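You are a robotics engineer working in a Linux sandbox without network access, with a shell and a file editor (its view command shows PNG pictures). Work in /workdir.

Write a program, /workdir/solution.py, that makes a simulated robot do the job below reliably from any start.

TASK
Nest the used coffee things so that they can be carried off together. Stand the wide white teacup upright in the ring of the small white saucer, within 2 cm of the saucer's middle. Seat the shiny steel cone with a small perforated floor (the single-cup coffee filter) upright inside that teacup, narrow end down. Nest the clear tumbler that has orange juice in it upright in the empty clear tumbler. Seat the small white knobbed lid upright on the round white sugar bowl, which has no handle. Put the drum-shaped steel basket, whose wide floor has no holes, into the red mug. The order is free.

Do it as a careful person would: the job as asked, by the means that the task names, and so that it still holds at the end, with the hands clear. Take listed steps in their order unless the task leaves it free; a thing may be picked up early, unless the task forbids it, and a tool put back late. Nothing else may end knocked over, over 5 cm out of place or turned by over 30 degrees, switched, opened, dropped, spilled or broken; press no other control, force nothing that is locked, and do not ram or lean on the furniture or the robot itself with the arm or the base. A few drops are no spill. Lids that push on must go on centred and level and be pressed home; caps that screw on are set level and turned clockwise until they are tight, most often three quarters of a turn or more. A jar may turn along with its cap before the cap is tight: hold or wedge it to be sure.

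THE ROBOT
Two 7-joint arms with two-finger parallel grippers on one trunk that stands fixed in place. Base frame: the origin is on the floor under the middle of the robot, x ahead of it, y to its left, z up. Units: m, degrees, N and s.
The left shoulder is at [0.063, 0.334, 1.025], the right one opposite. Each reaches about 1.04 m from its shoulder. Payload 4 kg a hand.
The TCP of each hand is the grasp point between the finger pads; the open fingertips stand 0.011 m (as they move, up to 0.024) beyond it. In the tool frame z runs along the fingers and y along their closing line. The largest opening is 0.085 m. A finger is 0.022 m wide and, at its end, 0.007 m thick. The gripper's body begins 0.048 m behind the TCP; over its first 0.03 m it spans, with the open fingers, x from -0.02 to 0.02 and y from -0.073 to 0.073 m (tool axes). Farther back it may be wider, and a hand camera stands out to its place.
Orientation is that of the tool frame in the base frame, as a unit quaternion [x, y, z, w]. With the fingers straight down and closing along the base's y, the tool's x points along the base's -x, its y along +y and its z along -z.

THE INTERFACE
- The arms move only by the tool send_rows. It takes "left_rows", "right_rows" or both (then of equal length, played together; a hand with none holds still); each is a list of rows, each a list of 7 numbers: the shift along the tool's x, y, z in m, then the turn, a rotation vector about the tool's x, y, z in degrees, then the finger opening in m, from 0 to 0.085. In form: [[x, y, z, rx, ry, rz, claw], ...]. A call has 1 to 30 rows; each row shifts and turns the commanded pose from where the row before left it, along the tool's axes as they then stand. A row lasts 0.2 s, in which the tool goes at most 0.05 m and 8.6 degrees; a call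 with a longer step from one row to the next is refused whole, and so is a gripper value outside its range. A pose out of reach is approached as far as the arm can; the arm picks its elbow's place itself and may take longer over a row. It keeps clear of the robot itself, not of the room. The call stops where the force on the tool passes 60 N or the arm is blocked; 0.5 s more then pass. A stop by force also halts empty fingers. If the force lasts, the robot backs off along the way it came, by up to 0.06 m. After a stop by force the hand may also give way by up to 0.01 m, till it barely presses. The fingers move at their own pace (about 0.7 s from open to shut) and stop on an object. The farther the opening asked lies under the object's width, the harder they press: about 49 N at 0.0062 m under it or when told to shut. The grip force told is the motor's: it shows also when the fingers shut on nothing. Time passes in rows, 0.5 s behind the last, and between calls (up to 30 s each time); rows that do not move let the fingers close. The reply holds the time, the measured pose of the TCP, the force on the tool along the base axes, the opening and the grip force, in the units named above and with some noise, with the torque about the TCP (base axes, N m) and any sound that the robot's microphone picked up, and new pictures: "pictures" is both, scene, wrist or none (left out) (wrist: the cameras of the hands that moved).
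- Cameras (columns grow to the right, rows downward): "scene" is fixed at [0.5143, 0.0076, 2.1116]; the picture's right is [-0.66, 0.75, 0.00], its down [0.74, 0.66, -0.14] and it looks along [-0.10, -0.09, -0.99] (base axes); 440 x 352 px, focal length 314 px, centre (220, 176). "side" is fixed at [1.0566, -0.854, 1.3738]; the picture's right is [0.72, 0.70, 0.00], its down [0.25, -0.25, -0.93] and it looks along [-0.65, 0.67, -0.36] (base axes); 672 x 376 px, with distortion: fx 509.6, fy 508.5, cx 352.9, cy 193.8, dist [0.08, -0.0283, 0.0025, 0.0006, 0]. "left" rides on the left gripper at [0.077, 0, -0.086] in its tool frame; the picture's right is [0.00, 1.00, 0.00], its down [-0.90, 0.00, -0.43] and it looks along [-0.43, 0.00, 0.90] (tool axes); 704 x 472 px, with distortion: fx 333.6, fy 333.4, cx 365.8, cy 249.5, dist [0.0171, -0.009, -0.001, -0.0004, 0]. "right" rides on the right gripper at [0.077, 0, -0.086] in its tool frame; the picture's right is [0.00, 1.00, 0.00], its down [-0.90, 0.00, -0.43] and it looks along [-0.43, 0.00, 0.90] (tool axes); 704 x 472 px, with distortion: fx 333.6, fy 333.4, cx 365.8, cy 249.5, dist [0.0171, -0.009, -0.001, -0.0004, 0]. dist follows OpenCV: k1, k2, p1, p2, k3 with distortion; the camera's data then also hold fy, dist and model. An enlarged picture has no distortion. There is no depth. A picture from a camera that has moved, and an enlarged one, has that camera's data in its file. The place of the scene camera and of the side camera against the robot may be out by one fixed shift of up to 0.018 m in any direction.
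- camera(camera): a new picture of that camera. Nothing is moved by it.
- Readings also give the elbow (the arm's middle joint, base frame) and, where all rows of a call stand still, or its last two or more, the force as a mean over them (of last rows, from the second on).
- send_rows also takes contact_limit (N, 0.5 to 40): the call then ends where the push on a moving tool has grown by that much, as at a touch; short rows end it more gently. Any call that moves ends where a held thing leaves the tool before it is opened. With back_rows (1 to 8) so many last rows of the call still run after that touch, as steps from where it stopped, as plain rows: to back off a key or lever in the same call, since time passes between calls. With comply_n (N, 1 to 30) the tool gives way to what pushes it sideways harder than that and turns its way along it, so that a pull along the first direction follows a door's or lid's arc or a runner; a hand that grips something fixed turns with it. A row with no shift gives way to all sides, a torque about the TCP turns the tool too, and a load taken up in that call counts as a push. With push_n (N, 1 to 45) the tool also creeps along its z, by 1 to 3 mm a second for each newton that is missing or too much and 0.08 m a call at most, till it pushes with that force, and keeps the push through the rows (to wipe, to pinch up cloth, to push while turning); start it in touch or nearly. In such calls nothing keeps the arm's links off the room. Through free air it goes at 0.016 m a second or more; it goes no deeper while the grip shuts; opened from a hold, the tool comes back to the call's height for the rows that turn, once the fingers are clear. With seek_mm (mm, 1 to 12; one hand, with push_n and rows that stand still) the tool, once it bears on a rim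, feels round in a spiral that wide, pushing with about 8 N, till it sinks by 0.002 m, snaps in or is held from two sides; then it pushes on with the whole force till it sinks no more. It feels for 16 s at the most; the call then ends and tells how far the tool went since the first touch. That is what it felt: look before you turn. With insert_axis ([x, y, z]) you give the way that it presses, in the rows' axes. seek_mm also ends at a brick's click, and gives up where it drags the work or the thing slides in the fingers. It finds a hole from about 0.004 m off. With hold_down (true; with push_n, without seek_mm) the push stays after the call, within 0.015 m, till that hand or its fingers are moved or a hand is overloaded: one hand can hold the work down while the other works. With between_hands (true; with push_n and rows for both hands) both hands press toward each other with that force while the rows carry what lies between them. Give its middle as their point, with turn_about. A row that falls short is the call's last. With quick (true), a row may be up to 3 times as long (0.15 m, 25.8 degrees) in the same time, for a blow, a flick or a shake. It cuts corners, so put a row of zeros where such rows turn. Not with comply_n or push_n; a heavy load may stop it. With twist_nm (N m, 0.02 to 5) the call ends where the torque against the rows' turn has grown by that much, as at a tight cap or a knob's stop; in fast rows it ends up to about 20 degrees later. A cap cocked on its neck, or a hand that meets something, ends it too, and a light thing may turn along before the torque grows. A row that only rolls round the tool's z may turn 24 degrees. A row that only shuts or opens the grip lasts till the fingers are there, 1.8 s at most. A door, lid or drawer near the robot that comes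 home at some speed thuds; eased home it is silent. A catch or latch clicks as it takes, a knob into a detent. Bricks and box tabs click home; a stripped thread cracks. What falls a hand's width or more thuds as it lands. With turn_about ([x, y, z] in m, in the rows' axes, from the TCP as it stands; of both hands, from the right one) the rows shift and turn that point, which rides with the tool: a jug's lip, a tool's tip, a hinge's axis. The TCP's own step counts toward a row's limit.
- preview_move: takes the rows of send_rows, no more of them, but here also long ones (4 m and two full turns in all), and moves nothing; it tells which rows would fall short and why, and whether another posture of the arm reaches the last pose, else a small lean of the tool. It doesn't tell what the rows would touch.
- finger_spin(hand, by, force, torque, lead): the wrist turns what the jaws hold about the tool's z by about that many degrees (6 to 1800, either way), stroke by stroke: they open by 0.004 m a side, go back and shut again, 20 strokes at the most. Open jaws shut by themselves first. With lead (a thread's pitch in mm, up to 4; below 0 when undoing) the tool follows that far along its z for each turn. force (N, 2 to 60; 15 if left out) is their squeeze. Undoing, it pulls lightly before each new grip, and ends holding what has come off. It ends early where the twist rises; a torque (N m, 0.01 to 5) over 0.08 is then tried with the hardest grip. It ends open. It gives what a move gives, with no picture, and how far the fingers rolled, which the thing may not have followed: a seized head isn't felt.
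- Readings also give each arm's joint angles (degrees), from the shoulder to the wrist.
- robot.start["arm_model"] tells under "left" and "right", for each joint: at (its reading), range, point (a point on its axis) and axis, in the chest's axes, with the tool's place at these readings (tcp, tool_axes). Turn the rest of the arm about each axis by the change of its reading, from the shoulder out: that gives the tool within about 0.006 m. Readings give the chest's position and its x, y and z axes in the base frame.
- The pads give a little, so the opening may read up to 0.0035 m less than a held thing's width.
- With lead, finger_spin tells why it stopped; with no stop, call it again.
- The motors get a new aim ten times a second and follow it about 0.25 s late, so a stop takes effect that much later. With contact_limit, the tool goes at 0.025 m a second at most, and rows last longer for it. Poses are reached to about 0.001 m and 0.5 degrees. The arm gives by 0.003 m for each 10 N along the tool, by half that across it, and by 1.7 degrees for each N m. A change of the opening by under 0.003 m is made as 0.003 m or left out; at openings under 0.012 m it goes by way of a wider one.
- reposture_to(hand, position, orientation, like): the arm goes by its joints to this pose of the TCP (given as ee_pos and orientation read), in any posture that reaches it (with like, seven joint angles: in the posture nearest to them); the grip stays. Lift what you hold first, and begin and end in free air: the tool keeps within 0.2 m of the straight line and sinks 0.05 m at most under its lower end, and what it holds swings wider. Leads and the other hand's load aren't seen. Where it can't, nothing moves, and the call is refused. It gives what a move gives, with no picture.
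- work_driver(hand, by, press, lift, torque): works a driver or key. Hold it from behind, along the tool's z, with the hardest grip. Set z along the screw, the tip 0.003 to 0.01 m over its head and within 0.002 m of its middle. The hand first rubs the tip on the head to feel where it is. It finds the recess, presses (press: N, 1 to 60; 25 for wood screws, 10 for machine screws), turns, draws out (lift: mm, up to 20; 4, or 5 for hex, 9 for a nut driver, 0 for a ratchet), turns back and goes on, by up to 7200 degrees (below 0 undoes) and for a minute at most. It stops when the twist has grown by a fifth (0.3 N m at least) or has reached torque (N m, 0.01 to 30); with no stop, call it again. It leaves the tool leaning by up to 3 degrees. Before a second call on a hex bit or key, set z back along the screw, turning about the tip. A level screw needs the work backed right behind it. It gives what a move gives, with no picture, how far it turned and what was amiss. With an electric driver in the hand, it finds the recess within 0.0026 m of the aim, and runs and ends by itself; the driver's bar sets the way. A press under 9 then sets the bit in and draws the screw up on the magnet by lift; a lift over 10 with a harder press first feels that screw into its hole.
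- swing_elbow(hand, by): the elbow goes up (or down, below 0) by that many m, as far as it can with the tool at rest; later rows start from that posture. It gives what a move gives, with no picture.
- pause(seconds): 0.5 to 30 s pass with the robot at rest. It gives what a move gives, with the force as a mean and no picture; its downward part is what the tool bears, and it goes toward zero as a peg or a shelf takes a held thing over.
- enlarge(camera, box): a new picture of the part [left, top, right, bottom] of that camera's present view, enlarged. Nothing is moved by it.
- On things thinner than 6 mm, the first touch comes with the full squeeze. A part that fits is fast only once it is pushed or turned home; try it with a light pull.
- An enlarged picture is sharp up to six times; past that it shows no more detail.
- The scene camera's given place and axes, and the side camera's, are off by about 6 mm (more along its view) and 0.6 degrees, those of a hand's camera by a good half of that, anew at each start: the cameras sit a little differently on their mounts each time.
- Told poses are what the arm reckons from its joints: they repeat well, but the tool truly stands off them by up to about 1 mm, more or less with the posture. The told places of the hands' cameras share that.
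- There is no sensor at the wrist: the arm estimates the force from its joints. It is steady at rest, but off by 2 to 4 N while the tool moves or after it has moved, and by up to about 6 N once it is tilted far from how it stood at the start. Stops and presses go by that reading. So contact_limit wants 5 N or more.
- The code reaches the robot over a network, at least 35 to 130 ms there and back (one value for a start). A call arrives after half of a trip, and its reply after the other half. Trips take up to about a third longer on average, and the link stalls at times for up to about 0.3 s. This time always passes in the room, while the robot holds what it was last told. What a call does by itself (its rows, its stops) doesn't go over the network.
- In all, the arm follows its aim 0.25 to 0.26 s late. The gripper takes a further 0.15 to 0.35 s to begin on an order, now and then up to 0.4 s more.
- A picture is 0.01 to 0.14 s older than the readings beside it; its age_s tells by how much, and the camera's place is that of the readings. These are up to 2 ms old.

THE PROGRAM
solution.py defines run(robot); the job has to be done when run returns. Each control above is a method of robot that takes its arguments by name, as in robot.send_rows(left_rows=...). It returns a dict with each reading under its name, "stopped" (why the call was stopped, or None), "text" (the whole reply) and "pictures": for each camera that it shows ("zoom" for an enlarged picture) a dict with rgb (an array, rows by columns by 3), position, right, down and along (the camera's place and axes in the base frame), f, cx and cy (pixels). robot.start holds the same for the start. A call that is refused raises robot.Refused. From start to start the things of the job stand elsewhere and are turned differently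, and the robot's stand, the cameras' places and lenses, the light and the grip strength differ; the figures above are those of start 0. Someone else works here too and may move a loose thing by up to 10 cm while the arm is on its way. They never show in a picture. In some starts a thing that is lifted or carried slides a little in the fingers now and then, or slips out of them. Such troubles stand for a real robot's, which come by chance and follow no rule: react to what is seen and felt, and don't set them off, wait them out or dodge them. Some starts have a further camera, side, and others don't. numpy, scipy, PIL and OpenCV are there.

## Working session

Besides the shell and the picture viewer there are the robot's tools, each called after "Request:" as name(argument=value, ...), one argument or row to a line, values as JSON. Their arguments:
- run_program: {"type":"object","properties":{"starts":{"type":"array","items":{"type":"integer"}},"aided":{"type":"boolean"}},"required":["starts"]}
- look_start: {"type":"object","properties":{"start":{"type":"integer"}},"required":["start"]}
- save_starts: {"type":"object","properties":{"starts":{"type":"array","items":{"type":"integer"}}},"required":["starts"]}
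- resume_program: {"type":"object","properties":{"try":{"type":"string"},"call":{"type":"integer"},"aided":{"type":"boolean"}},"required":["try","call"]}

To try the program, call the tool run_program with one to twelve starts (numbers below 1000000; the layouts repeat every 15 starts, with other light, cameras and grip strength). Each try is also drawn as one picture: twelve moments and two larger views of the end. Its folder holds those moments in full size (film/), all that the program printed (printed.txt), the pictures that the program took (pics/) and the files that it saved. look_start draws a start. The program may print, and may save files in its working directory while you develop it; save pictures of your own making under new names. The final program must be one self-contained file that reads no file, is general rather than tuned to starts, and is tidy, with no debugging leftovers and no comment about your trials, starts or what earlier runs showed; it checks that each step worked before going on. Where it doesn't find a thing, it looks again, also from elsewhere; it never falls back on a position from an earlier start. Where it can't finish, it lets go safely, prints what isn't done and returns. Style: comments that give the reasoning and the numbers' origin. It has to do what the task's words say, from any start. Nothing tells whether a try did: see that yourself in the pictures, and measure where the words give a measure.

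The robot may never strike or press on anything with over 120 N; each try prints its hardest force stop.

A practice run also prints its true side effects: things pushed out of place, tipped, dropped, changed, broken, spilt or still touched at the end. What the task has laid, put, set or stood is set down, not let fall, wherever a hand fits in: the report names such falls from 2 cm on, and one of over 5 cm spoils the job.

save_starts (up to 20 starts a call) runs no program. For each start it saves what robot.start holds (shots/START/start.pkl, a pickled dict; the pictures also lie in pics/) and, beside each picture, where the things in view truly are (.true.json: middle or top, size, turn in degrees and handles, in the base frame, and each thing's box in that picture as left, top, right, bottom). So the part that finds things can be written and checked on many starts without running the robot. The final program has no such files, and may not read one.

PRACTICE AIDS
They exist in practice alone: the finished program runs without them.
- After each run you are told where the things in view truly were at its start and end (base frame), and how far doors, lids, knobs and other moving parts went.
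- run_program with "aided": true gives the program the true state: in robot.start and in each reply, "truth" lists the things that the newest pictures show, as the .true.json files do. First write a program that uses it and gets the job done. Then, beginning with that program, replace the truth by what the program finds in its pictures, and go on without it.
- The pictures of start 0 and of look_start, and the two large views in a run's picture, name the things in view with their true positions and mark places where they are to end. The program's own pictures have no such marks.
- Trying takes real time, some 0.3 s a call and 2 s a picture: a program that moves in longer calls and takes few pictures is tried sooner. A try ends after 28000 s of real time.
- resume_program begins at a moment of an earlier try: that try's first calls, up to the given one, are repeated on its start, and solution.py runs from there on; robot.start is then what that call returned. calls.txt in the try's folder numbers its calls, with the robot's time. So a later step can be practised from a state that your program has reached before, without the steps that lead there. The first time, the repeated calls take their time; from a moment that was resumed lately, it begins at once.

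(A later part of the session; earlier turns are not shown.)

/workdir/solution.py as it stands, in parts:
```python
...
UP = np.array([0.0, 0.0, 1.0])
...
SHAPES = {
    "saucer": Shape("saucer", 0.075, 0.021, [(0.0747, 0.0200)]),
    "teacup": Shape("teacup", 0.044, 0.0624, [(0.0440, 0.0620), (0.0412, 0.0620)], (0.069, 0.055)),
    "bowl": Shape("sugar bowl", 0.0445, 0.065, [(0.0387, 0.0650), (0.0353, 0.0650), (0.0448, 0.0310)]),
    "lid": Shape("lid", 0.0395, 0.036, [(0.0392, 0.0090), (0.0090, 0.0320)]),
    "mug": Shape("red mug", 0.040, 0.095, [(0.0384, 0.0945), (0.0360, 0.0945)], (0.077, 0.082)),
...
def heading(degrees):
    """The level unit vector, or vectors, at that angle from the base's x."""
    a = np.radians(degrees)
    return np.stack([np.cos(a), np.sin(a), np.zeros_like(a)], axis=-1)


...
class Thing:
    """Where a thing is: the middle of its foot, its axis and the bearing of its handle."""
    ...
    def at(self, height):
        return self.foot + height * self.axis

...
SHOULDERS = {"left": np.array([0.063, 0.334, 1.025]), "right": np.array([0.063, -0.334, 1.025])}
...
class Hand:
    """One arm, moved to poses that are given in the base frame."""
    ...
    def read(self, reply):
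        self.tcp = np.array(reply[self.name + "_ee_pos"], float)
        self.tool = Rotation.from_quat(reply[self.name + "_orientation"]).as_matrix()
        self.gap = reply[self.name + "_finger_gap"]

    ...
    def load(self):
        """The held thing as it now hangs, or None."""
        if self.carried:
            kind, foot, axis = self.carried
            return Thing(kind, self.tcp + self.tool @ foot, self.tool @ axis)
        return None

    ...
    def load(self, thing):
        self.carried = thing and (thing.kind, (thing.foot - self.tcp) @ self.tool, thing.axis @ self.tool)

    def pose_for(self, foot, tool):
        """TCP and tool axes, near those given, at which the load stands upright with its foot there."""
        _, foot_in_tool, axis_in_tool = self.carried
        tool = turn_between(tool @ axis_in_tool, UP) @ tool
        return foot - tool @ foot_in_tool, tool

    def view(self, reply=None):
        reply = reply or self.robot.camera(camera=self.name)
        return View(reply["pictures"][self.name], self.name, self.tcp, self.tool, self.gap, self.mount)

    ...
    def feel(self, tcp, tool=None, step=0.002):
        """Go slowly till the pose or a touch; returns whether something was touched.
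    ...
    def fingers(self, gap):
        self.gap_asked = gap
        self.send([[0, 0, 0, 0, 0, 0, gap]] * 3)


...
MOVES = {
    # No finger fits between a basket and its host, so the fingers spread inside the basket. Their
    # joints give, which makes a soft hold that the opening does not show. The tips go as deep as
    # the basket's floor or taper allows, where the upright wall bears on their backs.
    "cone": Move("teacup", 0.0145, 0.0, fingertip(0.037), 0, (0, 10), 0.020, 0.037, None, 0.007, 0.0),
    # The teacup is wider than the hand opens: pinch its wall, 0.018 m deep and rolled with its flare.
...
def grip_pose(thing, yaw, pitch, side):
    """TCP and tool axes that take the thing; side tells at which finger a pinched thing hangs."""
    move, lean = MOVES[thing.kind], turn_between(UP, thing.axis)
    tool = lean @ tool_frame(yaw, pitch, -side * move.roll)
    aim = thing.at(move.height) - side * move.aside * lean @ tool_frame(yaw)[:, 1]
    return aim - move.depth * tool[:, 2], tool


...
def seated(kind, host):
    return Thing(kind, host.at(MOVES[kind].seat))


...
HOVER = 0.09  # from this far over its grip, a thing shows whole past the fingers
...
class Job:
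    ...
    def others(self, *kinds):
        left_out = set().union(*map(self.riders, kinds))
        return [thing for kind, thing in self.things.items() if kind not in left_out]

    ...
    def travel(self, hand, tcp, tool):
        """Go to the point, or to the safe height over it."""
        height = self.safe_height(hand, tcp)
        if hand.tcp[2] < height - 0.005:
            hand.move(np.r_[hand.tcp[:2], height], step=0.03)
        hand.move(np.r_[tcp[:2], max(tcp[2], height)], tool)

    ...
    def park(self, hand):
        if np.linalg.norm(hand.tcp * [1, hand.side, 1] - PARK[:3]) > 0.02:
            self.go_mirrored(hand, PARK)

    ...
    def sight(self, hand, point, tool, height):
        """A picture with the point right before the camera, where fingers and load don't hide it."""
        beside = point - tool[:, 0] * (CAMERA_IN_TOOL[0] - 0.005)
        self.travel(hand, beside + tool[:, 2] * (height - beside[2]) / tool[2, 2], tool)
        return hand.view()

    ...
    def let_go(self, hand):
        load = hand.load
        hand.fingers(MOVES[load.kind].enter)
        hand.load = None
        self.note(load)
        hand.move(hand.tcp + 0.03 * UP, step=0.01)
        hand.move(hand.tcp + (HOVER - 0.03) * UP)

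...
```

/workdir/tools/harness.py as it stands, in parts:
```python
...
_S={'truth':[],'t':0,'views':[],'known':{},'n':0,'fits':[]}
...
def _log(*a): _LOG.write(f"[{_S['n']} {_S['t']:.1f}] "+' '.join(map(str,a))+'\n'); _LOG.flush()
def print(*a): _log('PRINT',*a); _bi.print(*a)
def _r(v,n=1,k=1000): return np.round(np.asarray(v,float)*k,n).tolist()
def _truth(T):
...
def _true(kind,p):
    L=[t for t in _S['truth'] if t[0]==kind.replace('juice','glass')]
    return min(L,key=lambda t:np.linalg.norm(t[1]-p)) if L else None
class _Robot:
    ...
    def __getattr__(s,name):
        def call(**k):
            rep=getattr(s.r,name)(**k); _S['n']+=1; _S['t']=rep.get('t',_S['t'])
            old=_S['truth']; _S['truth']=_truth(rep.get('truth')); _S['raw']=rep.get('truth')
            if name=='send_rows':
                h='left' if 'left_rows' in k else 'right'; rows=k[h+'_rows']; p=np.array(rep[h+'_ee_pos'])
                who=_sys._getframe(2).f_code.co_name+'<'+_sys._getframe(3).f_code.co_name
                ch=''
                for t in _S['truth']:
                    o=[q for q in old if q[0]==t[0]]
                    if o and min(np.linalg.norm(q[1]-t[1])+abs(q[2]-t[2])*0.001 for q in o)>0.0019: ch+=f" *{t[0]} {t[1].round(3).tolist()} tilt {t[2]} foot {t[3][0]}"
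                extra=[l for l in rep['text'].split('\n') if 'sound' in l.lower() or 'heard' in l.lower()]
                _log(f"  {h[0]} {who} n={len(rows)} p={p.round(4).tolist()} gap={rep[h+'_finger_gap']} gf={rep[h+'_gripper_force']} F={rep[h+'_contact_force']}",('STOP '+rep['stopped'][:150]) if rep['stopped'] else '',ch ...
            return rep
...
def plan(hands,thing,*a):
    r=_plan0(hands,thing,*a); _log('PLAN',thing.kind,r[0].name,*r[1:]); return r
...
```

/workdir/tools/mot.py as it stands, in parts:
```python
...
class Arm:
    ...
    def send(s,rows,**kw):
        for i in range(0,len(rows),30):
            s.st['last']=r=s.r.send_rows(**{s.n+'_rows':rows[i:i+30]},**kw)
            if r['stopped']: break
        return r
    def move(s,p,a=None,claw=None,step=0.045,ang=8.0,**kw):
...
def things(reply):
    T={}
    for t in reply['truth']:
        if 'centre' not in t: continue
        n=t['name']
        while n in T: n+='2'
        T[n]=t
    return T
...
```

Request:
resume_program(
  try="011_start42",
  call=86,
)

```text
start 42: the program ran to its end; ended at 145 s after 2 calls; force stops 0; side effects: none; picture: runs/012_start42/film.png
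truly, at the start (base frame, m): teacup middle [0.613, 0.372, 0.941], turned -90.0 degrees; saucer middle [0.737, 0.223, 0.92], turned -91.0 degrees; single filter basket middle [0.502, 0.141, 0.923], turned 131.0 degrees; teacup top [0.613, 0.384, 0.917], turned -90.0 degrees; sugar bowl lid middle [0.559, 0.0, 0.928], turned -111.0 degrees; sugar bowl middle [0.672, 0.018, 0.942], turned -179.0 degrees; tumbler middle [0.52, -0.138, 0.956], turned -127.0 degrees; tumbler middle [0.655, -0.394, 0.956], turned 166.0 degrees; blind filter basket middle [0.673, -0.151, 0.922], turned -80.0 degrees; mug middle [0.494, -0.415, 0.957], turned -173.0 degrees
truly, at the end (base frame, m): teacup middle [0.736, 0.212, 0.947], turned -90.0 degrees; saucer middle [0.737, 0.223, 0.92], turned -91.0 degrees; single filter basket middle [0.611, 0.381, 0.923], turned 119.0 degrees; teacup top [0.736, 0.224, 0.923], turned -90.0 degrees; sugar bowl lid middle [0.559, 0.0, 0.928], turned -111.0 degrees; sugar bowl middle [0.672, 0.018, 0.942], turned -179.0 degrees; tumbler middle [0.52, -0.138, 0.956], turned -127.0 degrees; tumbler middle [0.655, -0.394, 0.956], turned 166.0 degrees; blind filter basket middle [0.673, -0.151, 0.922], turned -80.0 degrees; mug middle [0.494, -0.415, 0.957], turned -173.0 degrees; yellow microfibre cloth middle [0.823, -0.025, 0.915], its own corners [[0.732, 0.129, 0.916], [0.723, -0.164, 0.925], [0.917, -0.18, 0.914], [0.924, 0.123, 0.913]], 98% lying open; power button middle [0.957, 0.051, 1.202], slid to -0.0 (shut 0.0, open 0.002); portafilter middle [0.977, 0.018, 1.086], turned -105.0 degrees; one-cup button middle [0.957, 0.017, 1.202], slid to -0.0 (shut 0.0, open 0.002); drip tray middle [1.002, 0.0, 0.939], turned -90.0 degrees; two-cup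 button middle [0.957, -0.017, 1.202], slid to -0.0 (shut 0.0, open 0.002)
truly, parts that move: power button slides from 0 (shut) to 2 (open) mm: -0 at the start, -0 to -0 on the way, -0 at the end; one-cup button slides from 0 (shut) to 2 (open) mm: -0 at the start, -0 to -0 on the way, -0 at the end; two-cup button slides from 0 (shut) to 2 (open) mm: -0 at the start, -0 to -0 on the way, -0 at the end; hot water button slides from 0 (shut) to 2 (open) mm: -0 at the start, -0 to -0 on the way, -0 at the end; grind size dial turns from 0 (shut) to 120 (open) degrees: 60 at the start, 60 to 60 on the way, 60 at the end; steam knob turns from 0 (shut) to 90 (open) degrees: 0 at the start, 0 to 0 on the way, 0 at the end; base cupboard door turns from 0 (shut) to 108 (open) degrees: 0 at the start, 0 to 0 on the way, 0 at the end; top drawer slides from 0 (shut) to 475 (open) mm: 0 at the start, 0 to 0 on the way, 0 at the end
left [0.6576 0.2197 1.0588] [194.85459825   3.87315118  -9.4178031 ] [165.8, -42.3, 133.7, 53.4, 23.8, 85.3, -35.9] [0.335, 0.383, 1.339]
left hand would fall short: row 7, 8 (row 7: joint 1 at its end (1 is at the shoulder); short by 0.025 m and 5.0 degrees; another posture of the arm reaches the last pose)
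t: 145.4
left_ee_pos: [0.5804, 0.0502, 1.0487]
left_orientation: [0.982, -0.174, 0.067, 0.034]
left_contact_force: [-1.7, 0.5, 1.0]
left_ft_torque: [-0.05, -0.24, 0.04]
left_finger_gap: 0.0198
left_gripper_force: 0.1
left_joint angles: [175.3, -55.3, 90.9, 62.3, 61.9, 96.8, -40.9]
left_elbow: [0.402, 0.3459, 1.27]
left hand out of reach, approached as far as the arm can: row 7 (row 7: joint 1 at its end (1 is at the shoulder); short by 0.025 m and 5.0 degrees)
right_ee_pos: [0.3294, -0.4806, 1.2195]
right_orientation: [0.977, 0.002, 0.215, -0.002]
right_contact_force: [0.7, -1.5, -1.4]
right_ft_torque: [0.23, 0.11, 0.12]
right_finger_gap: 0.0851
right_gripper_force: 0.1
right_joint angles: [112.6, 14.8, 171.7, 91.9, -23.4, 89.5, 56.8]
right_elbow: [0.0348, -0.2231, 1.431]
left joints allow a turn about the tool's z of: [210.0, -130.0]
chest position: [0.0001, -0.0, 1.0248]
chest axes: [[
{'left': {'at': [-29.34, 5.52, 16.98, 73.32, -1.61, 101.46, -134.12], 'range': [[-175.0, 175.0], [-126.0, 126.0], [-175.0, 175.0], [2.0, 145.0], [-175.0, 175.0], [-117.0, 117.0], [-175.0, 175.0]], 'point': [[0.06, 0.33, -0.1284], [0.0574, 0.3347, 0.0], [0.0719, 0.3502, 0.2094], [0.0941, 0.3557, 0.4186], [0.2409, 0.4981, 0.4596], [0.3133, 0.5725, 0.4805], [0.3132, 0.5723, 0.3131]], 'axis': [[0.0, 0.0, -1.0], [-0.4901, 0.8717, 0.0], [0.0839, 0.0472, 0.9954], [-0.722, 0.6913, 0.0281], [0.6819, 0.7042, 0.1975], [-0.7185, 0.6956, 0.0006], [-0.0013, -0.0005, -1.0]], 'slides': [False, False, False, False, False, False, False], 'tcp': [0.313, 0.5723, 0.171], 'tool_axes': [[-1.0, -0.0009, 0.0013], [-0.0009, 1.0, -0.0005], [-0.0013, -0.0005, -1.0]]}}
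```

```bash
cd /workdir && sed -n 12,20p tools/mot.py && cat > tools/ex7.py <<'EOF'

def run(robot):
    R=_Robot(robot); hands={n:Hand(R,n) for n in SHOULDERS}
    T0=_truth(robot.start['truth']); seed=int(abs(robot.start['left_ee_pos'][0]*1e4+robot.start['right_ee_pos'][1]*1e4+T0[0][1][0]*1e3)); rng=np.random.default_rng(seed)
    def thing(k,near=None):
        L=[t for t in (_S['truth'] if near is not None else T0) if t[0]==k.replace('juice','glass')]
        if near is not None: t=min(L,key=lambda t:np.linalg.norm(t[1]-near))
        else: t=sorted(L,key=lambda t:t[1][1])[-1 if k=='juice' else 0]
        return Thing(k,[t[1][0],t[1][1],0.91],handle=-90 if k=='teacup' else None)
    job=Job(R); job.hands=list(hands.values()); job.counter=0.91; job.things={k:thing(k) for k in SHAPES}; job.missing=set(); _S['job']=job
    def tr(k,p): t=_true(k,p); return f"{t[1].round(3).tolist()} tilt {t[2]} foot {t[3][0]}"
    def grab(h,k,yaw,pitch,side):
        m=MOVES[k]; h.gap_asked=m.enter; tcp,tool=grip_pose(job.things[k],yaw,pitch,side)
        job.travel(h,tcp+HOVER*UP,tool); h.view(); h.move(tcp+0.045*UP,tool,step=0.03); h.view()
        if h.feel(tcp,tool,step=0.004): _log('X touched at',h.tcp[2]-tcp[2])
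        h.fingers(m.hold); h.load=job.things[k]; h.move(h.tcp+0.02*UP,step=0.008); h.view()
    try:
        # teacup
        for depth,roll in ((0.016,rng.choice([8,10,12])),(0.020,rng.choice([10,12,14,16]))):
            MOVES['teacup']=MOVES['teacup']._replace(depth=0.0,height=0.0624-depth+0.012,roll=roll) if 0 else MOVES['teacup']._replace(depth=-(depth-0.012),roll=roll)
            cup=job.things['teacup']; h,pitch,side,y0,y1=plan([hands['left']],cup,job.things['saucer'],job.others('teacup','saucer'))
            grab(h,'teacup',y0,pitch,side)
            t=_true('teacup',cup.foot); _log('X cup',f"deep {depth+0.012:.3f} roll {roll} gap {h.gap} shift {_r((t[1]-h.load.at(0.0312))@h.tool,0)} tilt {t[2]}")
            h.feel(h.tcp-0.024*UP); h.fingers(0.02); h.load=None; h.move(h.tcp+0.05*UP,step=0.02); h.view()
            job.things['teacup']=thing('teacup',cup.foot)
        # precision
        for i in range(2):
            goal=h.tcp+np.r_[rng.normal(size=2)*0.02,0.02]; tool=h.tool; E=[]
            for j in range(4):
                h.move(goal,tool); E.append(_r(h.tcp-goal))
            h.send([[0,0,0,0,0,0,0.02]]*2); E.append(_r(h.tcp-goal)); _log('X prec',E)
        job.park(h)
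        # lid
        lid,bowl=job.things['lid'],job.things['bowl']; h,pitch,side,y0,y1=plan(job.hands,lid,bowl,job.others('lid','bowl'))
        grab(h,'lid',y0,pitch,side); tool=grip_pose(seated('lid',bowl),y1,pitch,side)[1]
        for size in (0.0015,0.003):
            off=size*heading(rng.uniform(0,360)); bowl=thing('bowl',bowl.foot); seat=seated('lid',bowl).foot
            job.travel(h,*h.pose_for(bowl.top+0.012*UP+off,tool)); h.move(*h.pose_for(bowl.top+0.012*UP+off,tool)); h.view()
            h.feel(*h.pose_for(seat+off-0.006*UP,tool)); h.view(); _log('X lid',size,'touch',_r(h.load.foot-seat),tr('lid',seat),'bowl',tr('bowl',seat))
            rep=R.send_rows(**{h.name+'_rows':[[0,0,0,0,0,0,0.0]]*3},push_n=8,seek_mm=4,insert_axis=(-h.tool[2]).tolist()); h.read(rep); h.view()
            _log('X lid seek',_r(h.load.foot-seat),tr('lid',seat),'bowl',tr('bowl',seat),rep['stopped'],[l for l in rep['text'].split('\n') if ':' not in l[:26] or 'seek' in l])
        job.let_go(h); _log('X lid end',tr('lid',seat)); job.park(h)
        # juice
        MOVES['juice']=MOVES['juice']._replace(height=float(rng.choice([0.067,0.062])),pitches=(int(rng.choice([0,15])),))
        ju,gl=job.things['juice'],job.things['glass']
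        try: h,pitch,side,y0,y1=plan(job.hands,ju,gl,job.others('juice','glass'))
        except Setback: MOVES['juice']=MOVES['juice']._replace(pitches=(15,)); h,pitch,side,y0,y1=plan(job.hands,ju,gl,job.others('juice','glass'))
        grab(h,'juice',y0,pitch,side); tool=grip_pose(seated('juice',gl),y1,pitch,side)[1]
        t=_true('juice',h.load.top); _log('X juice',MOVES['juice'].height,pitch,'gap',h.gap,'shift',_r((t[1]-h.load.at(0.046))@h.tool,0),'tilt',t[2])
        job.sight(h,gl.top,tool,h.pose_for(gl.top+0.015*UP,tool)[0][2])
        t=_true('juice',h.load.top); _log('X juice carried','shift',_r((t[1]-h.load.at(0.046))@h.tool,0),'tilt',t[2])
        h.load=Thing('juice',h.load.foot+[0,0,t[1][2]-h.load.at(0.046)[2]])
        size=rng.choice([0,0.002,0.004]); off=size*heading(rng.uniform(0,360)); seat=seated('juice',gl).foot
        job.travel(h,*h.pose_for(gl.top+0.012*UP+off,tool)); h.move(*h.pose_for(gl.top+0.012*UP+off,tool)); h.view()
        h.feel(*h.pose_for(seat+off-0.006*UP,tool)); h.view(); _log('X juice',size,'touch',_r(h.load.foot-seat),tr('juice',h.load.top),'host',tr('glass',gl.foot))
        rep=R.send_rows(**{h.name+'_rows':[[0,0,0,0,0,0,0.0]]*3},push_n=int(rng.choice([8,20])),seek_mm=4,insert_axis=(-h.tool[2]).tolist()); h.read(rep); h.view()
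        _log('X juice seek',_r(h.load.foot-seat),tr('juice',h.load.top),'host',tr('glass',gl.foot),rep['stopped'],[l for l in rep['text'].split('\n') if ':' not in l[:26] or 'seek' in l])
        job.let_go(h); job.sight(h,gl.top+0.074*UP,h.tool,1.16); _log('X juice end',tr('juice',gl.top+0.05*UP))
    except Exception: _log(_tb.format_exc()); _bi.print(_tb.format_exc()[-300:])
    _pk.dump(dict(views=_S['views'],fits=[],mounts={n:np.zeros(6) for n in SHOULDERS},counter=0.91),open('dev.pkl','wb'))
EOF
python - <<'EOF'
import re
s=open('/workdir/tools/harness.py').read()
s=s.replace("""F={rep[h+'_contact_force']}",""","""F={rep[h+'_contact_force']} j={[int(a) for a in rep[h+'_joint angles']]}",""")
open('/workdir/tools/harness.py','w').write(s)
EOF
cat src/*.py tools/harness.py tools/ex7.py > solution.py; python -c "import ast;ast.parse(open('solution.py').read())"
```

```text
def posture(side,p,R):
    S=SHOULDER[side]; W=p-WRIST*R[:,2]; d=W-S; L=np.linalg.norm(d)
    Lc=min(L,UPPER+FORE-1e-4)
    e=np.arcsin(d[2]/L)-np.arccos((FORE**2+Lc**2-UPPER**2)/(2*FORE*Lc))
    az=np.arctan2(d[1],d[0])
    f=np.array([np.cos(az)*np.cos(e),np.sin(az)*np.cos(e),np.sin(e)])
    ft=R.T@f
    return L,np.degrees(np.arccos(ft[2])),np.degrees(np.arctan2(ft[1],ft[0]))
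class Arm:
```

```bash
cd /workdir && sed -i 's/_replace(depth=-(depth-0.012),roll=roll)/_replace(depth=-(depth-0.012),roll=roll,enter=0.03)/; s/h.feel(h.tcp-0.024\*UP); h.fingers(0.02)/h.feel(h.tcp-0.024*UP); h.fingers(0.03)/' tools/ex7.py && cat src/*.py tools/harness.py tools/ex7.py > solution.py; python -c "import ast;ast.parse(open('solution.py').read())"
```

```text
(no output)
```

Request:
run_program(
  starts=[45,46,47,48,49,50,51,52],
  aided=true,
)

```text
start 45: the program ran to its end; ended at 115 s after 61 calls; force stops 0; side effects: sugar bowl was pushed out of place; sugar bowl is still touched; picture: runs/013_start45/film.png
truly, at the start (base frame, m): teacup middle [0.485, 0.399, 0.941], turned -90.0 degrees; saucer middle [0.645, 0.253, 0.92], turned -50.0 degrees; single filter basket middle [0.48, 0.199, 0.923], turned -100.0 degrees; teacup top [0.485, 0.411, 0.917], turned -90.0 degrees; sugar bowl lid middle [0.481, -0.026, 0.928], turned 36.0 degrees; sugar bowl middle [0.634, 0.049, 0.942], turned 65.0 degrees; tumbler middle [0.555, -0.194, 0.956], turned 64.0 degrees; tumbler middle [0.481, -0.442, 0.956], turned -146.0 degrees; blind filter basket middle [0.643, -0.087, 0.922], turned -84.0 degrees; mug middle [0.55, -0.573, 0.957], turned -174.0 degrees
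truly, at the end (base frame, m): teacup middle [0.488, 0.393, 0.941], turned -90.0 degrees; saucer middle [0.645, 0.253, 0.92], turned -50.0 degrees; single filter basket middle [0.48, 0.199, 0.923], turned -100.0 degrees; teacup top [0.488, 0.405, 0.917], turned -90.0 degrees; sugar bowl lid middle [0.517, 0.057, 0.928], turned 35.0 degrees; sugar bowl middle [0.622, 0.061, 0.956], turned 62.0 degrees; tumbler middle [0.555, -0.194, 0.956], turned 64.0 degrees; tumbler middle [0.481, -0.442, 0.956], turned -146.0 degrees; blind filter basket middle [0.643, -0.087, 0.922], turned -84.0 degrees; mug middle [0.55, -0.573, 0.957], turned -174.0 degrees; yellow microfibre cloth middle [0.823, -0.025, 0.915], its own corners [[0.732, 0.129, 0.916], [0.723, -0.164, 0.925], [0.917, -0.18, 0.914], [0.924, 0.123, 0.913]], 98% lying open; drip tray middle [1.002, 0.0, 0.939], turned -90.0 degrees; portafilter middle [0.977, 0.018, 1.086], turned -105.0 degrees; drip grille middle [1.016, 0.0, 0.957], turned -90.0 degrees; power button middle [0.957, 0.051, 1.202], slid to -0.0 (shut 0.0, open 0.002); one-cup button middle [0.957, 0.017, 1.202], slid to -0.0 (shut 0.0, open 0.002)
truly, parts that move: top drawer slides from 0 (shut) to 475 (open) mm: 0 at the start, 0 to 0 on the way, 0 at the end; second drawer slides from 0 (shut) to 475 (open) mm: 0 at the start, 0 to 0 on the way, 0 at the end; base cupboard door turns from 0 (shut) to 108 (open) degrees: 0 at the start, 0 to 0 on the way, 0 at the end; power button slides from 0 (shut) to 2 (open) mm: -0 at the start, -0 to -0 on the way, -0 at the end; one-cup button slides from 0 (shut) to 2 (open) mm: -0 at the start, -0 to -0 on the way, -0 at the end; two-cup button slides from 0 (shut) to 2 (open) mm: -0 at the start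, -0 to -0 on the way, -0 at the end
.park(h)
    ~~~~~~~~~~^^^
  File "solution.py", line 828, in let_go
    hand.move(hand.tcp + 0.03 * UP, step=0.01)
    ~~~~~~~~~^^^^^^^^^^^^^^^^^^^^^^^^^^^^^^^^^
  File "solution.py", line 493, in move
    raise Setback(f"the {self.name} arm fell short")
<run_path>.Setback: the left arm fell short

start 46: the program ran to its end; ended at 148 s after 86 calls; force stops 0; side effects: none; picture: runs/013_start46/film.png
truly, at the start (base frame, m): teacup middle [0.473, 0.188, 0.941], turned -90.0 degrees; saucer middle [0.654, 0.212, 0.92], turned 103.0 degrees; single filter basket middle [0.557, 0.039, 0.923], turned -105.0 degrees; teacup top [0.473, 0.2, 0.917], turned -90.0 degrees; sugar bowl lid middle [0.51, -0.084, 0.928], turned 13.0 degrees; sugar bowl middle [0.662, -0.07, 0.942], turned -175.0 degrees; tumbler middle [0.476, -0.23, 0.956], turned -169.0 degrees; tumbler middle [0.586, -0.554, 0.956], turned 171.0 degrees; blind filter basket middle [0.668, -0.179, 0.922], turned -117.0 degrees; mug middle [0.683, -0.319, 0.957], turned 42.0 degrees
truly, at the end (base frame, m): teacup middle [0.474, 0.191, 0.941], turned -90.0 degrees; saucer middle [0.654, 0.212, 0.92], turned 103.0 degrees; single filter basket middle [0.557, 0.039, 0.923], turned -105.0 degrees; teacup top [0.474, 0.203, 0.917], turned -90.0 degrees; sugar bowl lid middle [0.664, -0.073, 0.986], turned 16.0 degrees; sugar bowl middle [0.665, -0.073, 0.942], turned -175.0 degrees; tumbler middle [0.578, -0.557, 1.029], turned 174.0 degrees; tumbler middle [0.576, -0.556, 0.956], turned 172.0 degrees; blind filter basket middle [0.668, -0.179, 0.922], turned -117.0 degrees; mug middle [0.683, -0.319, 0.957], turned 42.0 degrees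; sponge middle [0.745, -0.67, 0.926]; steel milk jug middle [0.81, -0.54, 0.965], turned 110.0 degrees
truly, parts that move: top drawer slides from 0 (shut) to 475 (open) mm: 0 at the start, 0 to 0 on the way, 0 at the end; two-cup button slides from 0 (shut) to 2 (open) mm: -0 at the start, -0 to -0 on the way, -0 at the end; hot water button slides from 0 (shut) to 2 (open) mm: -0 at the start, -0 to -0 on the way, -0 at the end; one-cup button slides from 0 (shut) to 2 (open) mm: -0 at the start, -0 to -0 on the way, -0 at the end; power button slides from 0 (shut) to 2 (open) mm: -0 at the start, -0 to -0 on the way, -0 at the end

start 47: the program ran to its end; ended at 129 s after 72 calls; force stops 0; side effects: glass tipped; spilled 11 ml or g; spilled 23 ml, which were soaked up; something was spilt; picture: runs/013_start47/film.png
truly, at the start (base frame, m): teacup middle [0.375, 0.248, 0.941], turned -90.0 degrees; saucer middle [0.522, 0.191, 0.92], turned 0.0 degrees; single filter basket middle [0.388, 0.072, 0.923], turned -169.0 degrees; teacup top [0.375, 0.26, 0.917], turned -90.0 degrees; sugar bowl lid middle [0.41, -0.07, 0.928], turned -90.0 degrees; sugar bowl middle [0.547, -0.008, 0.942], turned -71.0 degrees; tumbler middle [0.477, -0.186, 0.956], turned 99.0 degrees; tumbler middle [0.457, -0.319, 0.956], turned -105.0 degrees; blind filter basket middle [0.57, -0.25, 0.922], turned -90.0 degrees; mug middle [0.493, -0.491, 0.957], turned -54.0 degrees
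truly, at the end (base frame, m): teacup middle [0.393, 0.189, 0.941], turned -83.0 degrees; saucer middle [0.522, 0.191, 0.92], turned 0.0 degrees; single filter basket middle [0.388, 0.072, 0.923], turned -169.0 degrees; teacup top [0.392, 0.2, 0.917], turned -83.0 degrees; sugar bowl lid middle [0.554, -0.007, 0.986], turned -76.0 degrees; sugar bowl middle [0.554, -0.006, 0.942], turned -77.0 degrees; tumbler middle [0.565, -0.141, 0.948], turned 117.0 degrees; tumbler middle [0.457, -0.319, 0.956], turned -105.0 degrees; blind filter basket middle [0.57, -0.25, 0.922], turned -90.0 degrees; mug middle [0.493, -0.491, 0.957], turned -54.0 degrees; yellow microfibre cloth middle [0.723, -0.075, 0.915], its own corners [[0.632, 0.079, 0.916], [0.623, -0.213, 0.925], [0.817, -0.23, 0.914], [0.824, 0.073, 0.913]], 98% lying open; hot water button middle [0.857, -0.101, 1.202], slid to -0.0 (shut 0.0, open 0.002); two-cup button middle [0.857, -0.067, 1.202], slid to -0.0 (shut 0.0, open 0.002); one-cup button middle [0.857, -0.033, 1.202], slid to -0.0 (shut 0.0, open 0.002); steam wand middle [0.903, -0.199, 1.093], turned to -0.0 degrees (shut 0.0, open 38.0); steam knob middle [0.885, -0.188, 1.228], turned to 0.0 degrees (shut 0.0, open 90.0)
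truly, parts that move: top drawer slides from 0 (shut) to 475 (open) mm: 0 at the start, 0 to 0 on the way, 0 at the end; kitchen scale tare button slides from 0 (shut) to 2 (open) mm: -0 at the start, -0 to -0 on the way, -0 at the end; second drawer slides from 0 (shut) to 475 (open) mm: 0 at the start, 0 to 0 on the way, 0 at the end; power button slides from 0 (shut) to 2 (open) mm: -0 at the start, -0 to -0 on the way, -0 at the end; one-cup button slides from 0 (shut) to 2 (open) mm: -0 at the start, -0 to -0 on the way, -0 at the end; two-cup button slides from 0 (shut) to 2 (open) mm: -0 at the start, -0 to -0 on the way, -0 at the end; hot water button slides from 0 (shut) to 2 (open) mm: -0 at the start, -0 to -0 on the way, -0 at the end; steam wand turns from 0 (shut) to 38 (open) degrees: -0 at the start, -0 to -0 on the way, -0 at the end
~~~^^^^^^^^^^^^^^^^^^^^^^^^^^^^^^^^^^^^^^^^
  File "solution.py", line 491, in move
    raise Setback(f"the {self.name} arm was stopped: {stopped}")
<run_path>.Setback: the right arm was stopped: stopped in row 5 (right hand): the held thing left the tool; the commanded pose is now the measured one

start 48: the program ran to its end; ended at 146 s after 86 calls; force stops 0; side effects: none; picture: runs/013_start48/film.png
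truly, at the start (base frame, m): teacup middle [0.549, 0.385, 0.941], turned -90.0 degrees; saucer middle [0.572, 0.196, 0.92], turned -179.0 degrees; single filter basket middle [0.436, 0.122, 0.923], turned 163.0 degrees; teacup top [0.549, 0.397, 0.917], turned -90.0 degrees; sugar bowl lid middle [0.441, 0.01, 0.928], turned -55.0 degrees; sugar bowl middle [0.584, 0.03, 0.942], turned -126.0 degrees; tumbler middle [0.433, -0.182, 0.956], turned -66.0 degrees; tumbler middle [0.578, -0.377, 0.956], turned -139.0 degrees; blind filter basket middle [0.587, -0.176, 0.922], turned 151.0 degrees; mug middle [0.445, -0.437, 0.957], turned 103.0 degrees
truly, at the end (base frame, m): teacup middle [0.55, 0.382, 0.941], turned -89.0 degrees; saucer middle [0.572, 0.196, 0.92], turned -179.0 degrees; single filter basket middle [0.436, 0.122, 0.923], turned 163.0 degrees; teacup top [0.55, 0.394, 0.917], turned -89.0 degrees; sugar bowl lid middle [0.588, 0.035, 0.986], turned -46.0 degrees; sugar bowl middle [0.587, 0.034, 0.942], turned -113.0 degrees; tumbler middle [0.575, -0.383, 1.031], turned -77.0 degrees; tumbler middle [0.573, -0.383, 0.956], turned -135.0 degrees; blind filter basket middle [0.587, -0.176, 0.922], turned 151.0 degrees; mug middle [0.445, -0.437, 0.957], turned 103.0 degrees; steel milk jug middle [0.76, -0.49, 0.965], turned 110.0 degrees; sponge middle [0.695, -0.62, 0.926]
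truly, parts that move: kitchen scale tare button slides from 0 (shut) to 2 (open) mm: -0 at the start, -0 to -0 on the way, -0 at the end; top drawer slides from 0 (shut) to 475 (open) mm: 0 at the start, 0 to 0 on the way, 0 at the end; second drawer slides from 0 (shut) to 475 (open) mm: 0 at the start, 0 to 0 on the way, 0 at the end; base cupboard door turns from 0 (shut) to 108 (open) degrees: 0 at the start, 0 to 0 on the way, 0 at the end; steam wand turns from 0 (shut) to 38 (open) degrees: -0 at the start, -0 to -0 on the way, -0 at the end

start 49: the program ran to its end; ended at 147 s after 86 calls; force stops 0; side effects: glass tipped; picture: runs/013_start49/film.png
truly, at the start (base frame, m): teacup middle [0.447, 0.538, 0.941], turned -90.0 degrees; saucer middle [0.669, 0.279, 0.92], turned -89.0 degrees; single filter basket middle [0.449, 0.158, 0.923], turned 78.0 degrees; teacup top [0.447, 0.55, 0.917], turned -90.0 degrees; sugar bowl lid middle [0.478, 0.044, 0.928], turned -144.0 degrees; sugar bowl middle [0.6, 0.03, 0.942], turned -90.0 degrees; tumbler middle [0.446, -0.113, 0.956], turned 73.0 degrees; tumbler middle [0.481, -0.452, 0.956], turned -17.0 degrees; blind filter basket middle [0.603, -0.088, 0.922], turned 113.0 degrees; mug middle [0.595, -0.29, 0.957], turned -155.0 degrees
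truly, at the end (base frame, m): teacup middle [0.519, 0.496, 0.941], turned -89.0 degrees; saucer middle [0.669, 0.279, 0.92], turned -89.0 degrees; single filter basket middle [0.449, 0.158, 0.923], turned 78.0 degrees; teacup top [0.519, 0.508, 0.917], turned -89.0 degrees; sugar bowl lid middle [0.601, 0.026, 0.986], turned -137.0 degrees; sugar bowl middle [0.602, 0.028, 0.942], turned -92.0 degrees; tumbler middle [0.498, -0.451, 1.035], turned 66.0 degrees; tumbler middle [0.481, -0.451, 0.957], turned -18.0 degrees; blind filter basket middle [0.603, -0.088, 0.922], turned 113.0 degrees; mug middle [0.595, -0.29, 0.957], turned -155.0 degrees; steel milk jug middle [0.76, -0.44, 0.965], turned 110.0 degrees
truly, parts that move: top drawer slides from 0 (shut) to 475 (open) mm: 0 at the start, 0 to 0 on the way, 0 at the end; second drawer slides from 0 (shut) to 475 (open) mm: 0 at the start, 0 to 0 on the way, 0 at the end; base cupboard door turns from 0 (shut) to 108 (open) degrees: 0 at the start, 0 to 0 on the way, 0 at the end; hot water button slides from 0 (shut) to 2 (open) mm: -0 at the start, -0 to -0 on the way, -0 at the end; steam wand turns from 0 (shut) to 38 (open) degrees: -0 at the start, -0 to -0 on the way, -0 at the end; steam knob turns from 0 (shut) to 90 (open) degrees: 0 at the start, 0 to 0 on the way, 0 at the end

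start 50: the program ran to its end; ended at 140 s after 86 calls; force stops 0; side effects: none; picture: runs/013_start50/film.png
truly, at the start (base frame, m): teacup middle [0.444, 0.386, 0.941], turned -90.0 degrees; saucer middle [0.578, 0.157, 0.92], turned 5.0 degrees; single filter basket middle [0.432, 0.061, 0.923], turned -26.0 degrees; teacup top [0.444, 0.398, 0.917], turned -90.0 degrees; sugar bowl lid middle [0.46, -0.07, 0.928], turned -90.0 degrees; sugar bowl middle [0.584, -0.018, 0.942], turned -33.0 degrees; tumbler middle [0.519, -0.17, 0.956], turned 5.0 degrees; tumbler middle [0.477, -0.492, 0.956], turned 140.0 degrees; blind filter basket middle [0.626, -0.219, 0.922], turned -3.0 degrees; mug middle [0.55, -0.366, 0.957], turned 9.0 degrees
truly, at the end (base frame, m): teacup middle [0.445, 0.388, 0.941], turned -88.0 degrees; saucer middle [0.578, 0.157, 0.92], turned 5.0 degrees; single filter basket middle [0.432, 0.061, 0.923], turned -26.0 degrees; teacup top [0.445, 0.4, 0.917], turned -88.0 degrees; sugar bowl lid middle [0.578, -0.016, 0.986], turned -68.0 degrees; sugar bowl middle [0.579, -0.017, 0.942], turned -35.0 degrees; tumbler middle [0.478, -0.494, 1.03], turned -14.0 degrees; tumbler middle [0.478, -0.493, 0.956], turned 140.0 degrees; blind filter basket middle [0.626, -0.219, 0.922], turned -3.0 degrees; mug middle [0.55, -0.366, 0.957], turned 9.0 degrees; sponge middle [0.695, -0.67, 0.926]; steel milk jug middle [0.76, -0.54, 0.965], turned 110.0 degrees
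truly, parts that move: top drawer slides from 0 (shut) to 475 (open) mm: 0 at the start, 0 to 0 on the way, 0 at the end; second drawer slides from 0 (shut) to 475 (open) mm: 0 at the start, 0 to 0 on the way, 0 at the end; one-cup button slides from 0 (shut) to 2 (open) mm: -0 at the start, -0 to -0 on the way, -0 at the end; power button slides from 0 (shut) to 2 (open) mm: -0 at the start, -0 to -0 on the way, -0 at the end; two-cup button slides from 0 (shut) to 2 (open) mm: -0 at the start, -0 to -0 on the way, -0 at the end; hot water button slides from 0 (shut) to 2 (open) mm: -0 at the start, -0 to -0 on the way, -0 at the end; steam wand turns from 0 (shut) to 38 (open) degrees: -0 at the start, -0 to -0 on the way, -0 at the end

start 51: the program ran to its end; ended at 149 s after 86 calls; force stops 0; side effects: none; picture: runs/013_start51/film.png
truly, at the start (base frame, m): teacup middle [0.428, 0.287, 0.941], turned -90.0 degrees; saucer middle [0.58, 0.18, 0.92], turned -90.0 degrees; single filter basket middle [0.449, 0.059, 0.923], turned -79.0 degrees; teacup top [0.428, 0.299, 0.917], turned -90.0 degrees; sugar bowl lid middle [0.423, -0.077, 0.928], turned -170.0 degrees; sugar bowl middle [0.58, -0.04, 0.942], turned 5.0 degrees; tumbler middle [0.489, -0.219, 0.956], turned -173.0 degrees; tumbler middle [0.453, -0.47, 0.956], turned -74.0 degrees; blind filter basket middle [0.622, -0.158, 0.922], turned 95.0 degrees; mug middle [0.566, -0.619, 0.957], turned 71.0 degrees
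truly, at the end (base frame, m): teacup middle [0.428, 0.285, 0.941], turned -90.0 degrees; saucer middle [0.58, 0.18, 0.92], turned -90.0 degrees; single filter basket middle [0.449, 0.059, 0.923], turned -79.0 degrees; teacup top [0.428, 0.297, 0.917], turned -90.0 degrees; sugar bowl lid middle [0.579, -0.04, 0.986], turned -164.0 degrees; sugar bowl middle [0.578, -0.039, 0.942], turned 13.0 degrees; tumbler middle [0.46, -0.479, 1.036], turned 180.0 degrees; tumbler middle [0.453, -0.47, 0.956], turned -76.0 degrees; blind filter basket middle [0.622, -0.158, 0.922], turned 95.0 degrees; mug middle [0.566, -0.619, 0.957], turned 71.0 degrees
truly, parts that move: top drawer slides from 0 (shut) to 475 (open) mm: 0 at the start, 0 to 0 on the way, 0 at the end; second drawer slides from 0 (shut) to 475 (open) mm: 0 at the start, 0 to 0 on the way, 0 at the end; one-cup button slides from 0 (shut) to 2 (open) mm: -0 at the start, -0 to -0 on the way, -0 at the end; two-cup button slides from 0 (shut) to 2 (open) mm: -0 at the start, -0 to -0 on the way, -0 at the end; power button slides from 0 (shut) to 2 (open) mm: -0 at the start, -0 to -0 on the way, -0 at the end; hot water button slides from 0 (shut) to 2 (open) mm: -0 at the start, -0 to -0 on the way, -0 at the end

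start 52: the program ran to its end; ended at 124 s after 86 calls; force stops 0; side effects: none; picture: runs/013_start52/film.png
truly, at the start (base frame, m): teacup middle [0.455, 0.646, 0.941], turned -90.0 degrees; saucer middle [0.654, 0.388, 0.92], turned -172.0 degrees; single filter basket middle [0.602, 0.144, 0.923], turned -81.0 degrees; teacup top [0.455, 0.658, 0.917], turned -90.0 degrees; sugar bowl lid middle [0.436, 0.049, 0.928], turned -126.0 degrees; sugar bowl middle [0.567, 0.027, 0.942], turned 15.0 degrees; tumbler middle [0.46, -0.112, 0.956], turned -144.0 degrees; tumbler middle [0.437, -0.244, 0.956], turned -14.0 degrees; blind filter basket middle [0.609, -0.098, 0.922], turned 114.0 degrees; mug middle [0.505, -0.371, 0.957], turned -30.0 degrees
truly, at the end (base frame, m): teacup middle [0.462, 0.639, 0.941], turned -87.0 degrees; saucer middle [0.654, 0.388, 0.92], turned -172.0 degrees; single filter basket middle [0.602, 0.144, 0.923], turned -81.0 degrees; teacup top [0.462, 0.651, 0.917], turned -87.0 degrees; sugar bowl lid middle [0.569, 0.028, 0.986], turned -131.0 degrees; sugar bowl middle [0.568, 0.028, 0.942], turned 8.0 degrees; tumbler middle [0.438, -0.243, 1.032], turned -158.0 degrees; tumbler middle [0.436, -0.244, 0.956], turned -13.0 degrees; blind filter basket middle [0.609, -0.098, 0.922], turned 114.0 degrees; mug middle [0.505, -0.371, 0.957], turned -30.0 degrees
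truly, parts that move: top drawer slides from 0 (shut) to 475 (open) mm: 0 at the start, 0 to 0 on the way, 0 at the end; second drawer slides from 0 (shut) to 475 (open) mm: 0 at the start, 0 to 0 on the way, 0 at the end; base cupboard door turns from 0 (shut) to 108 (open) degrees: 0 at the start, 0 to 0 on the way, 0 at the end; hot water button slides from 0 (shut) to 2 (open) mm: -0 at the start, -0 to -0 on the way, -0 at the end; steam wand turns from 0 (shut) to 38 (open) degrees: -0 at the start, -0 to -0 on the way, -0 at the end; steam knob turns from 0 (shut) to 90 (open) degrees: 0 at the start, 0 to 0 on the way, 0 at the end
```

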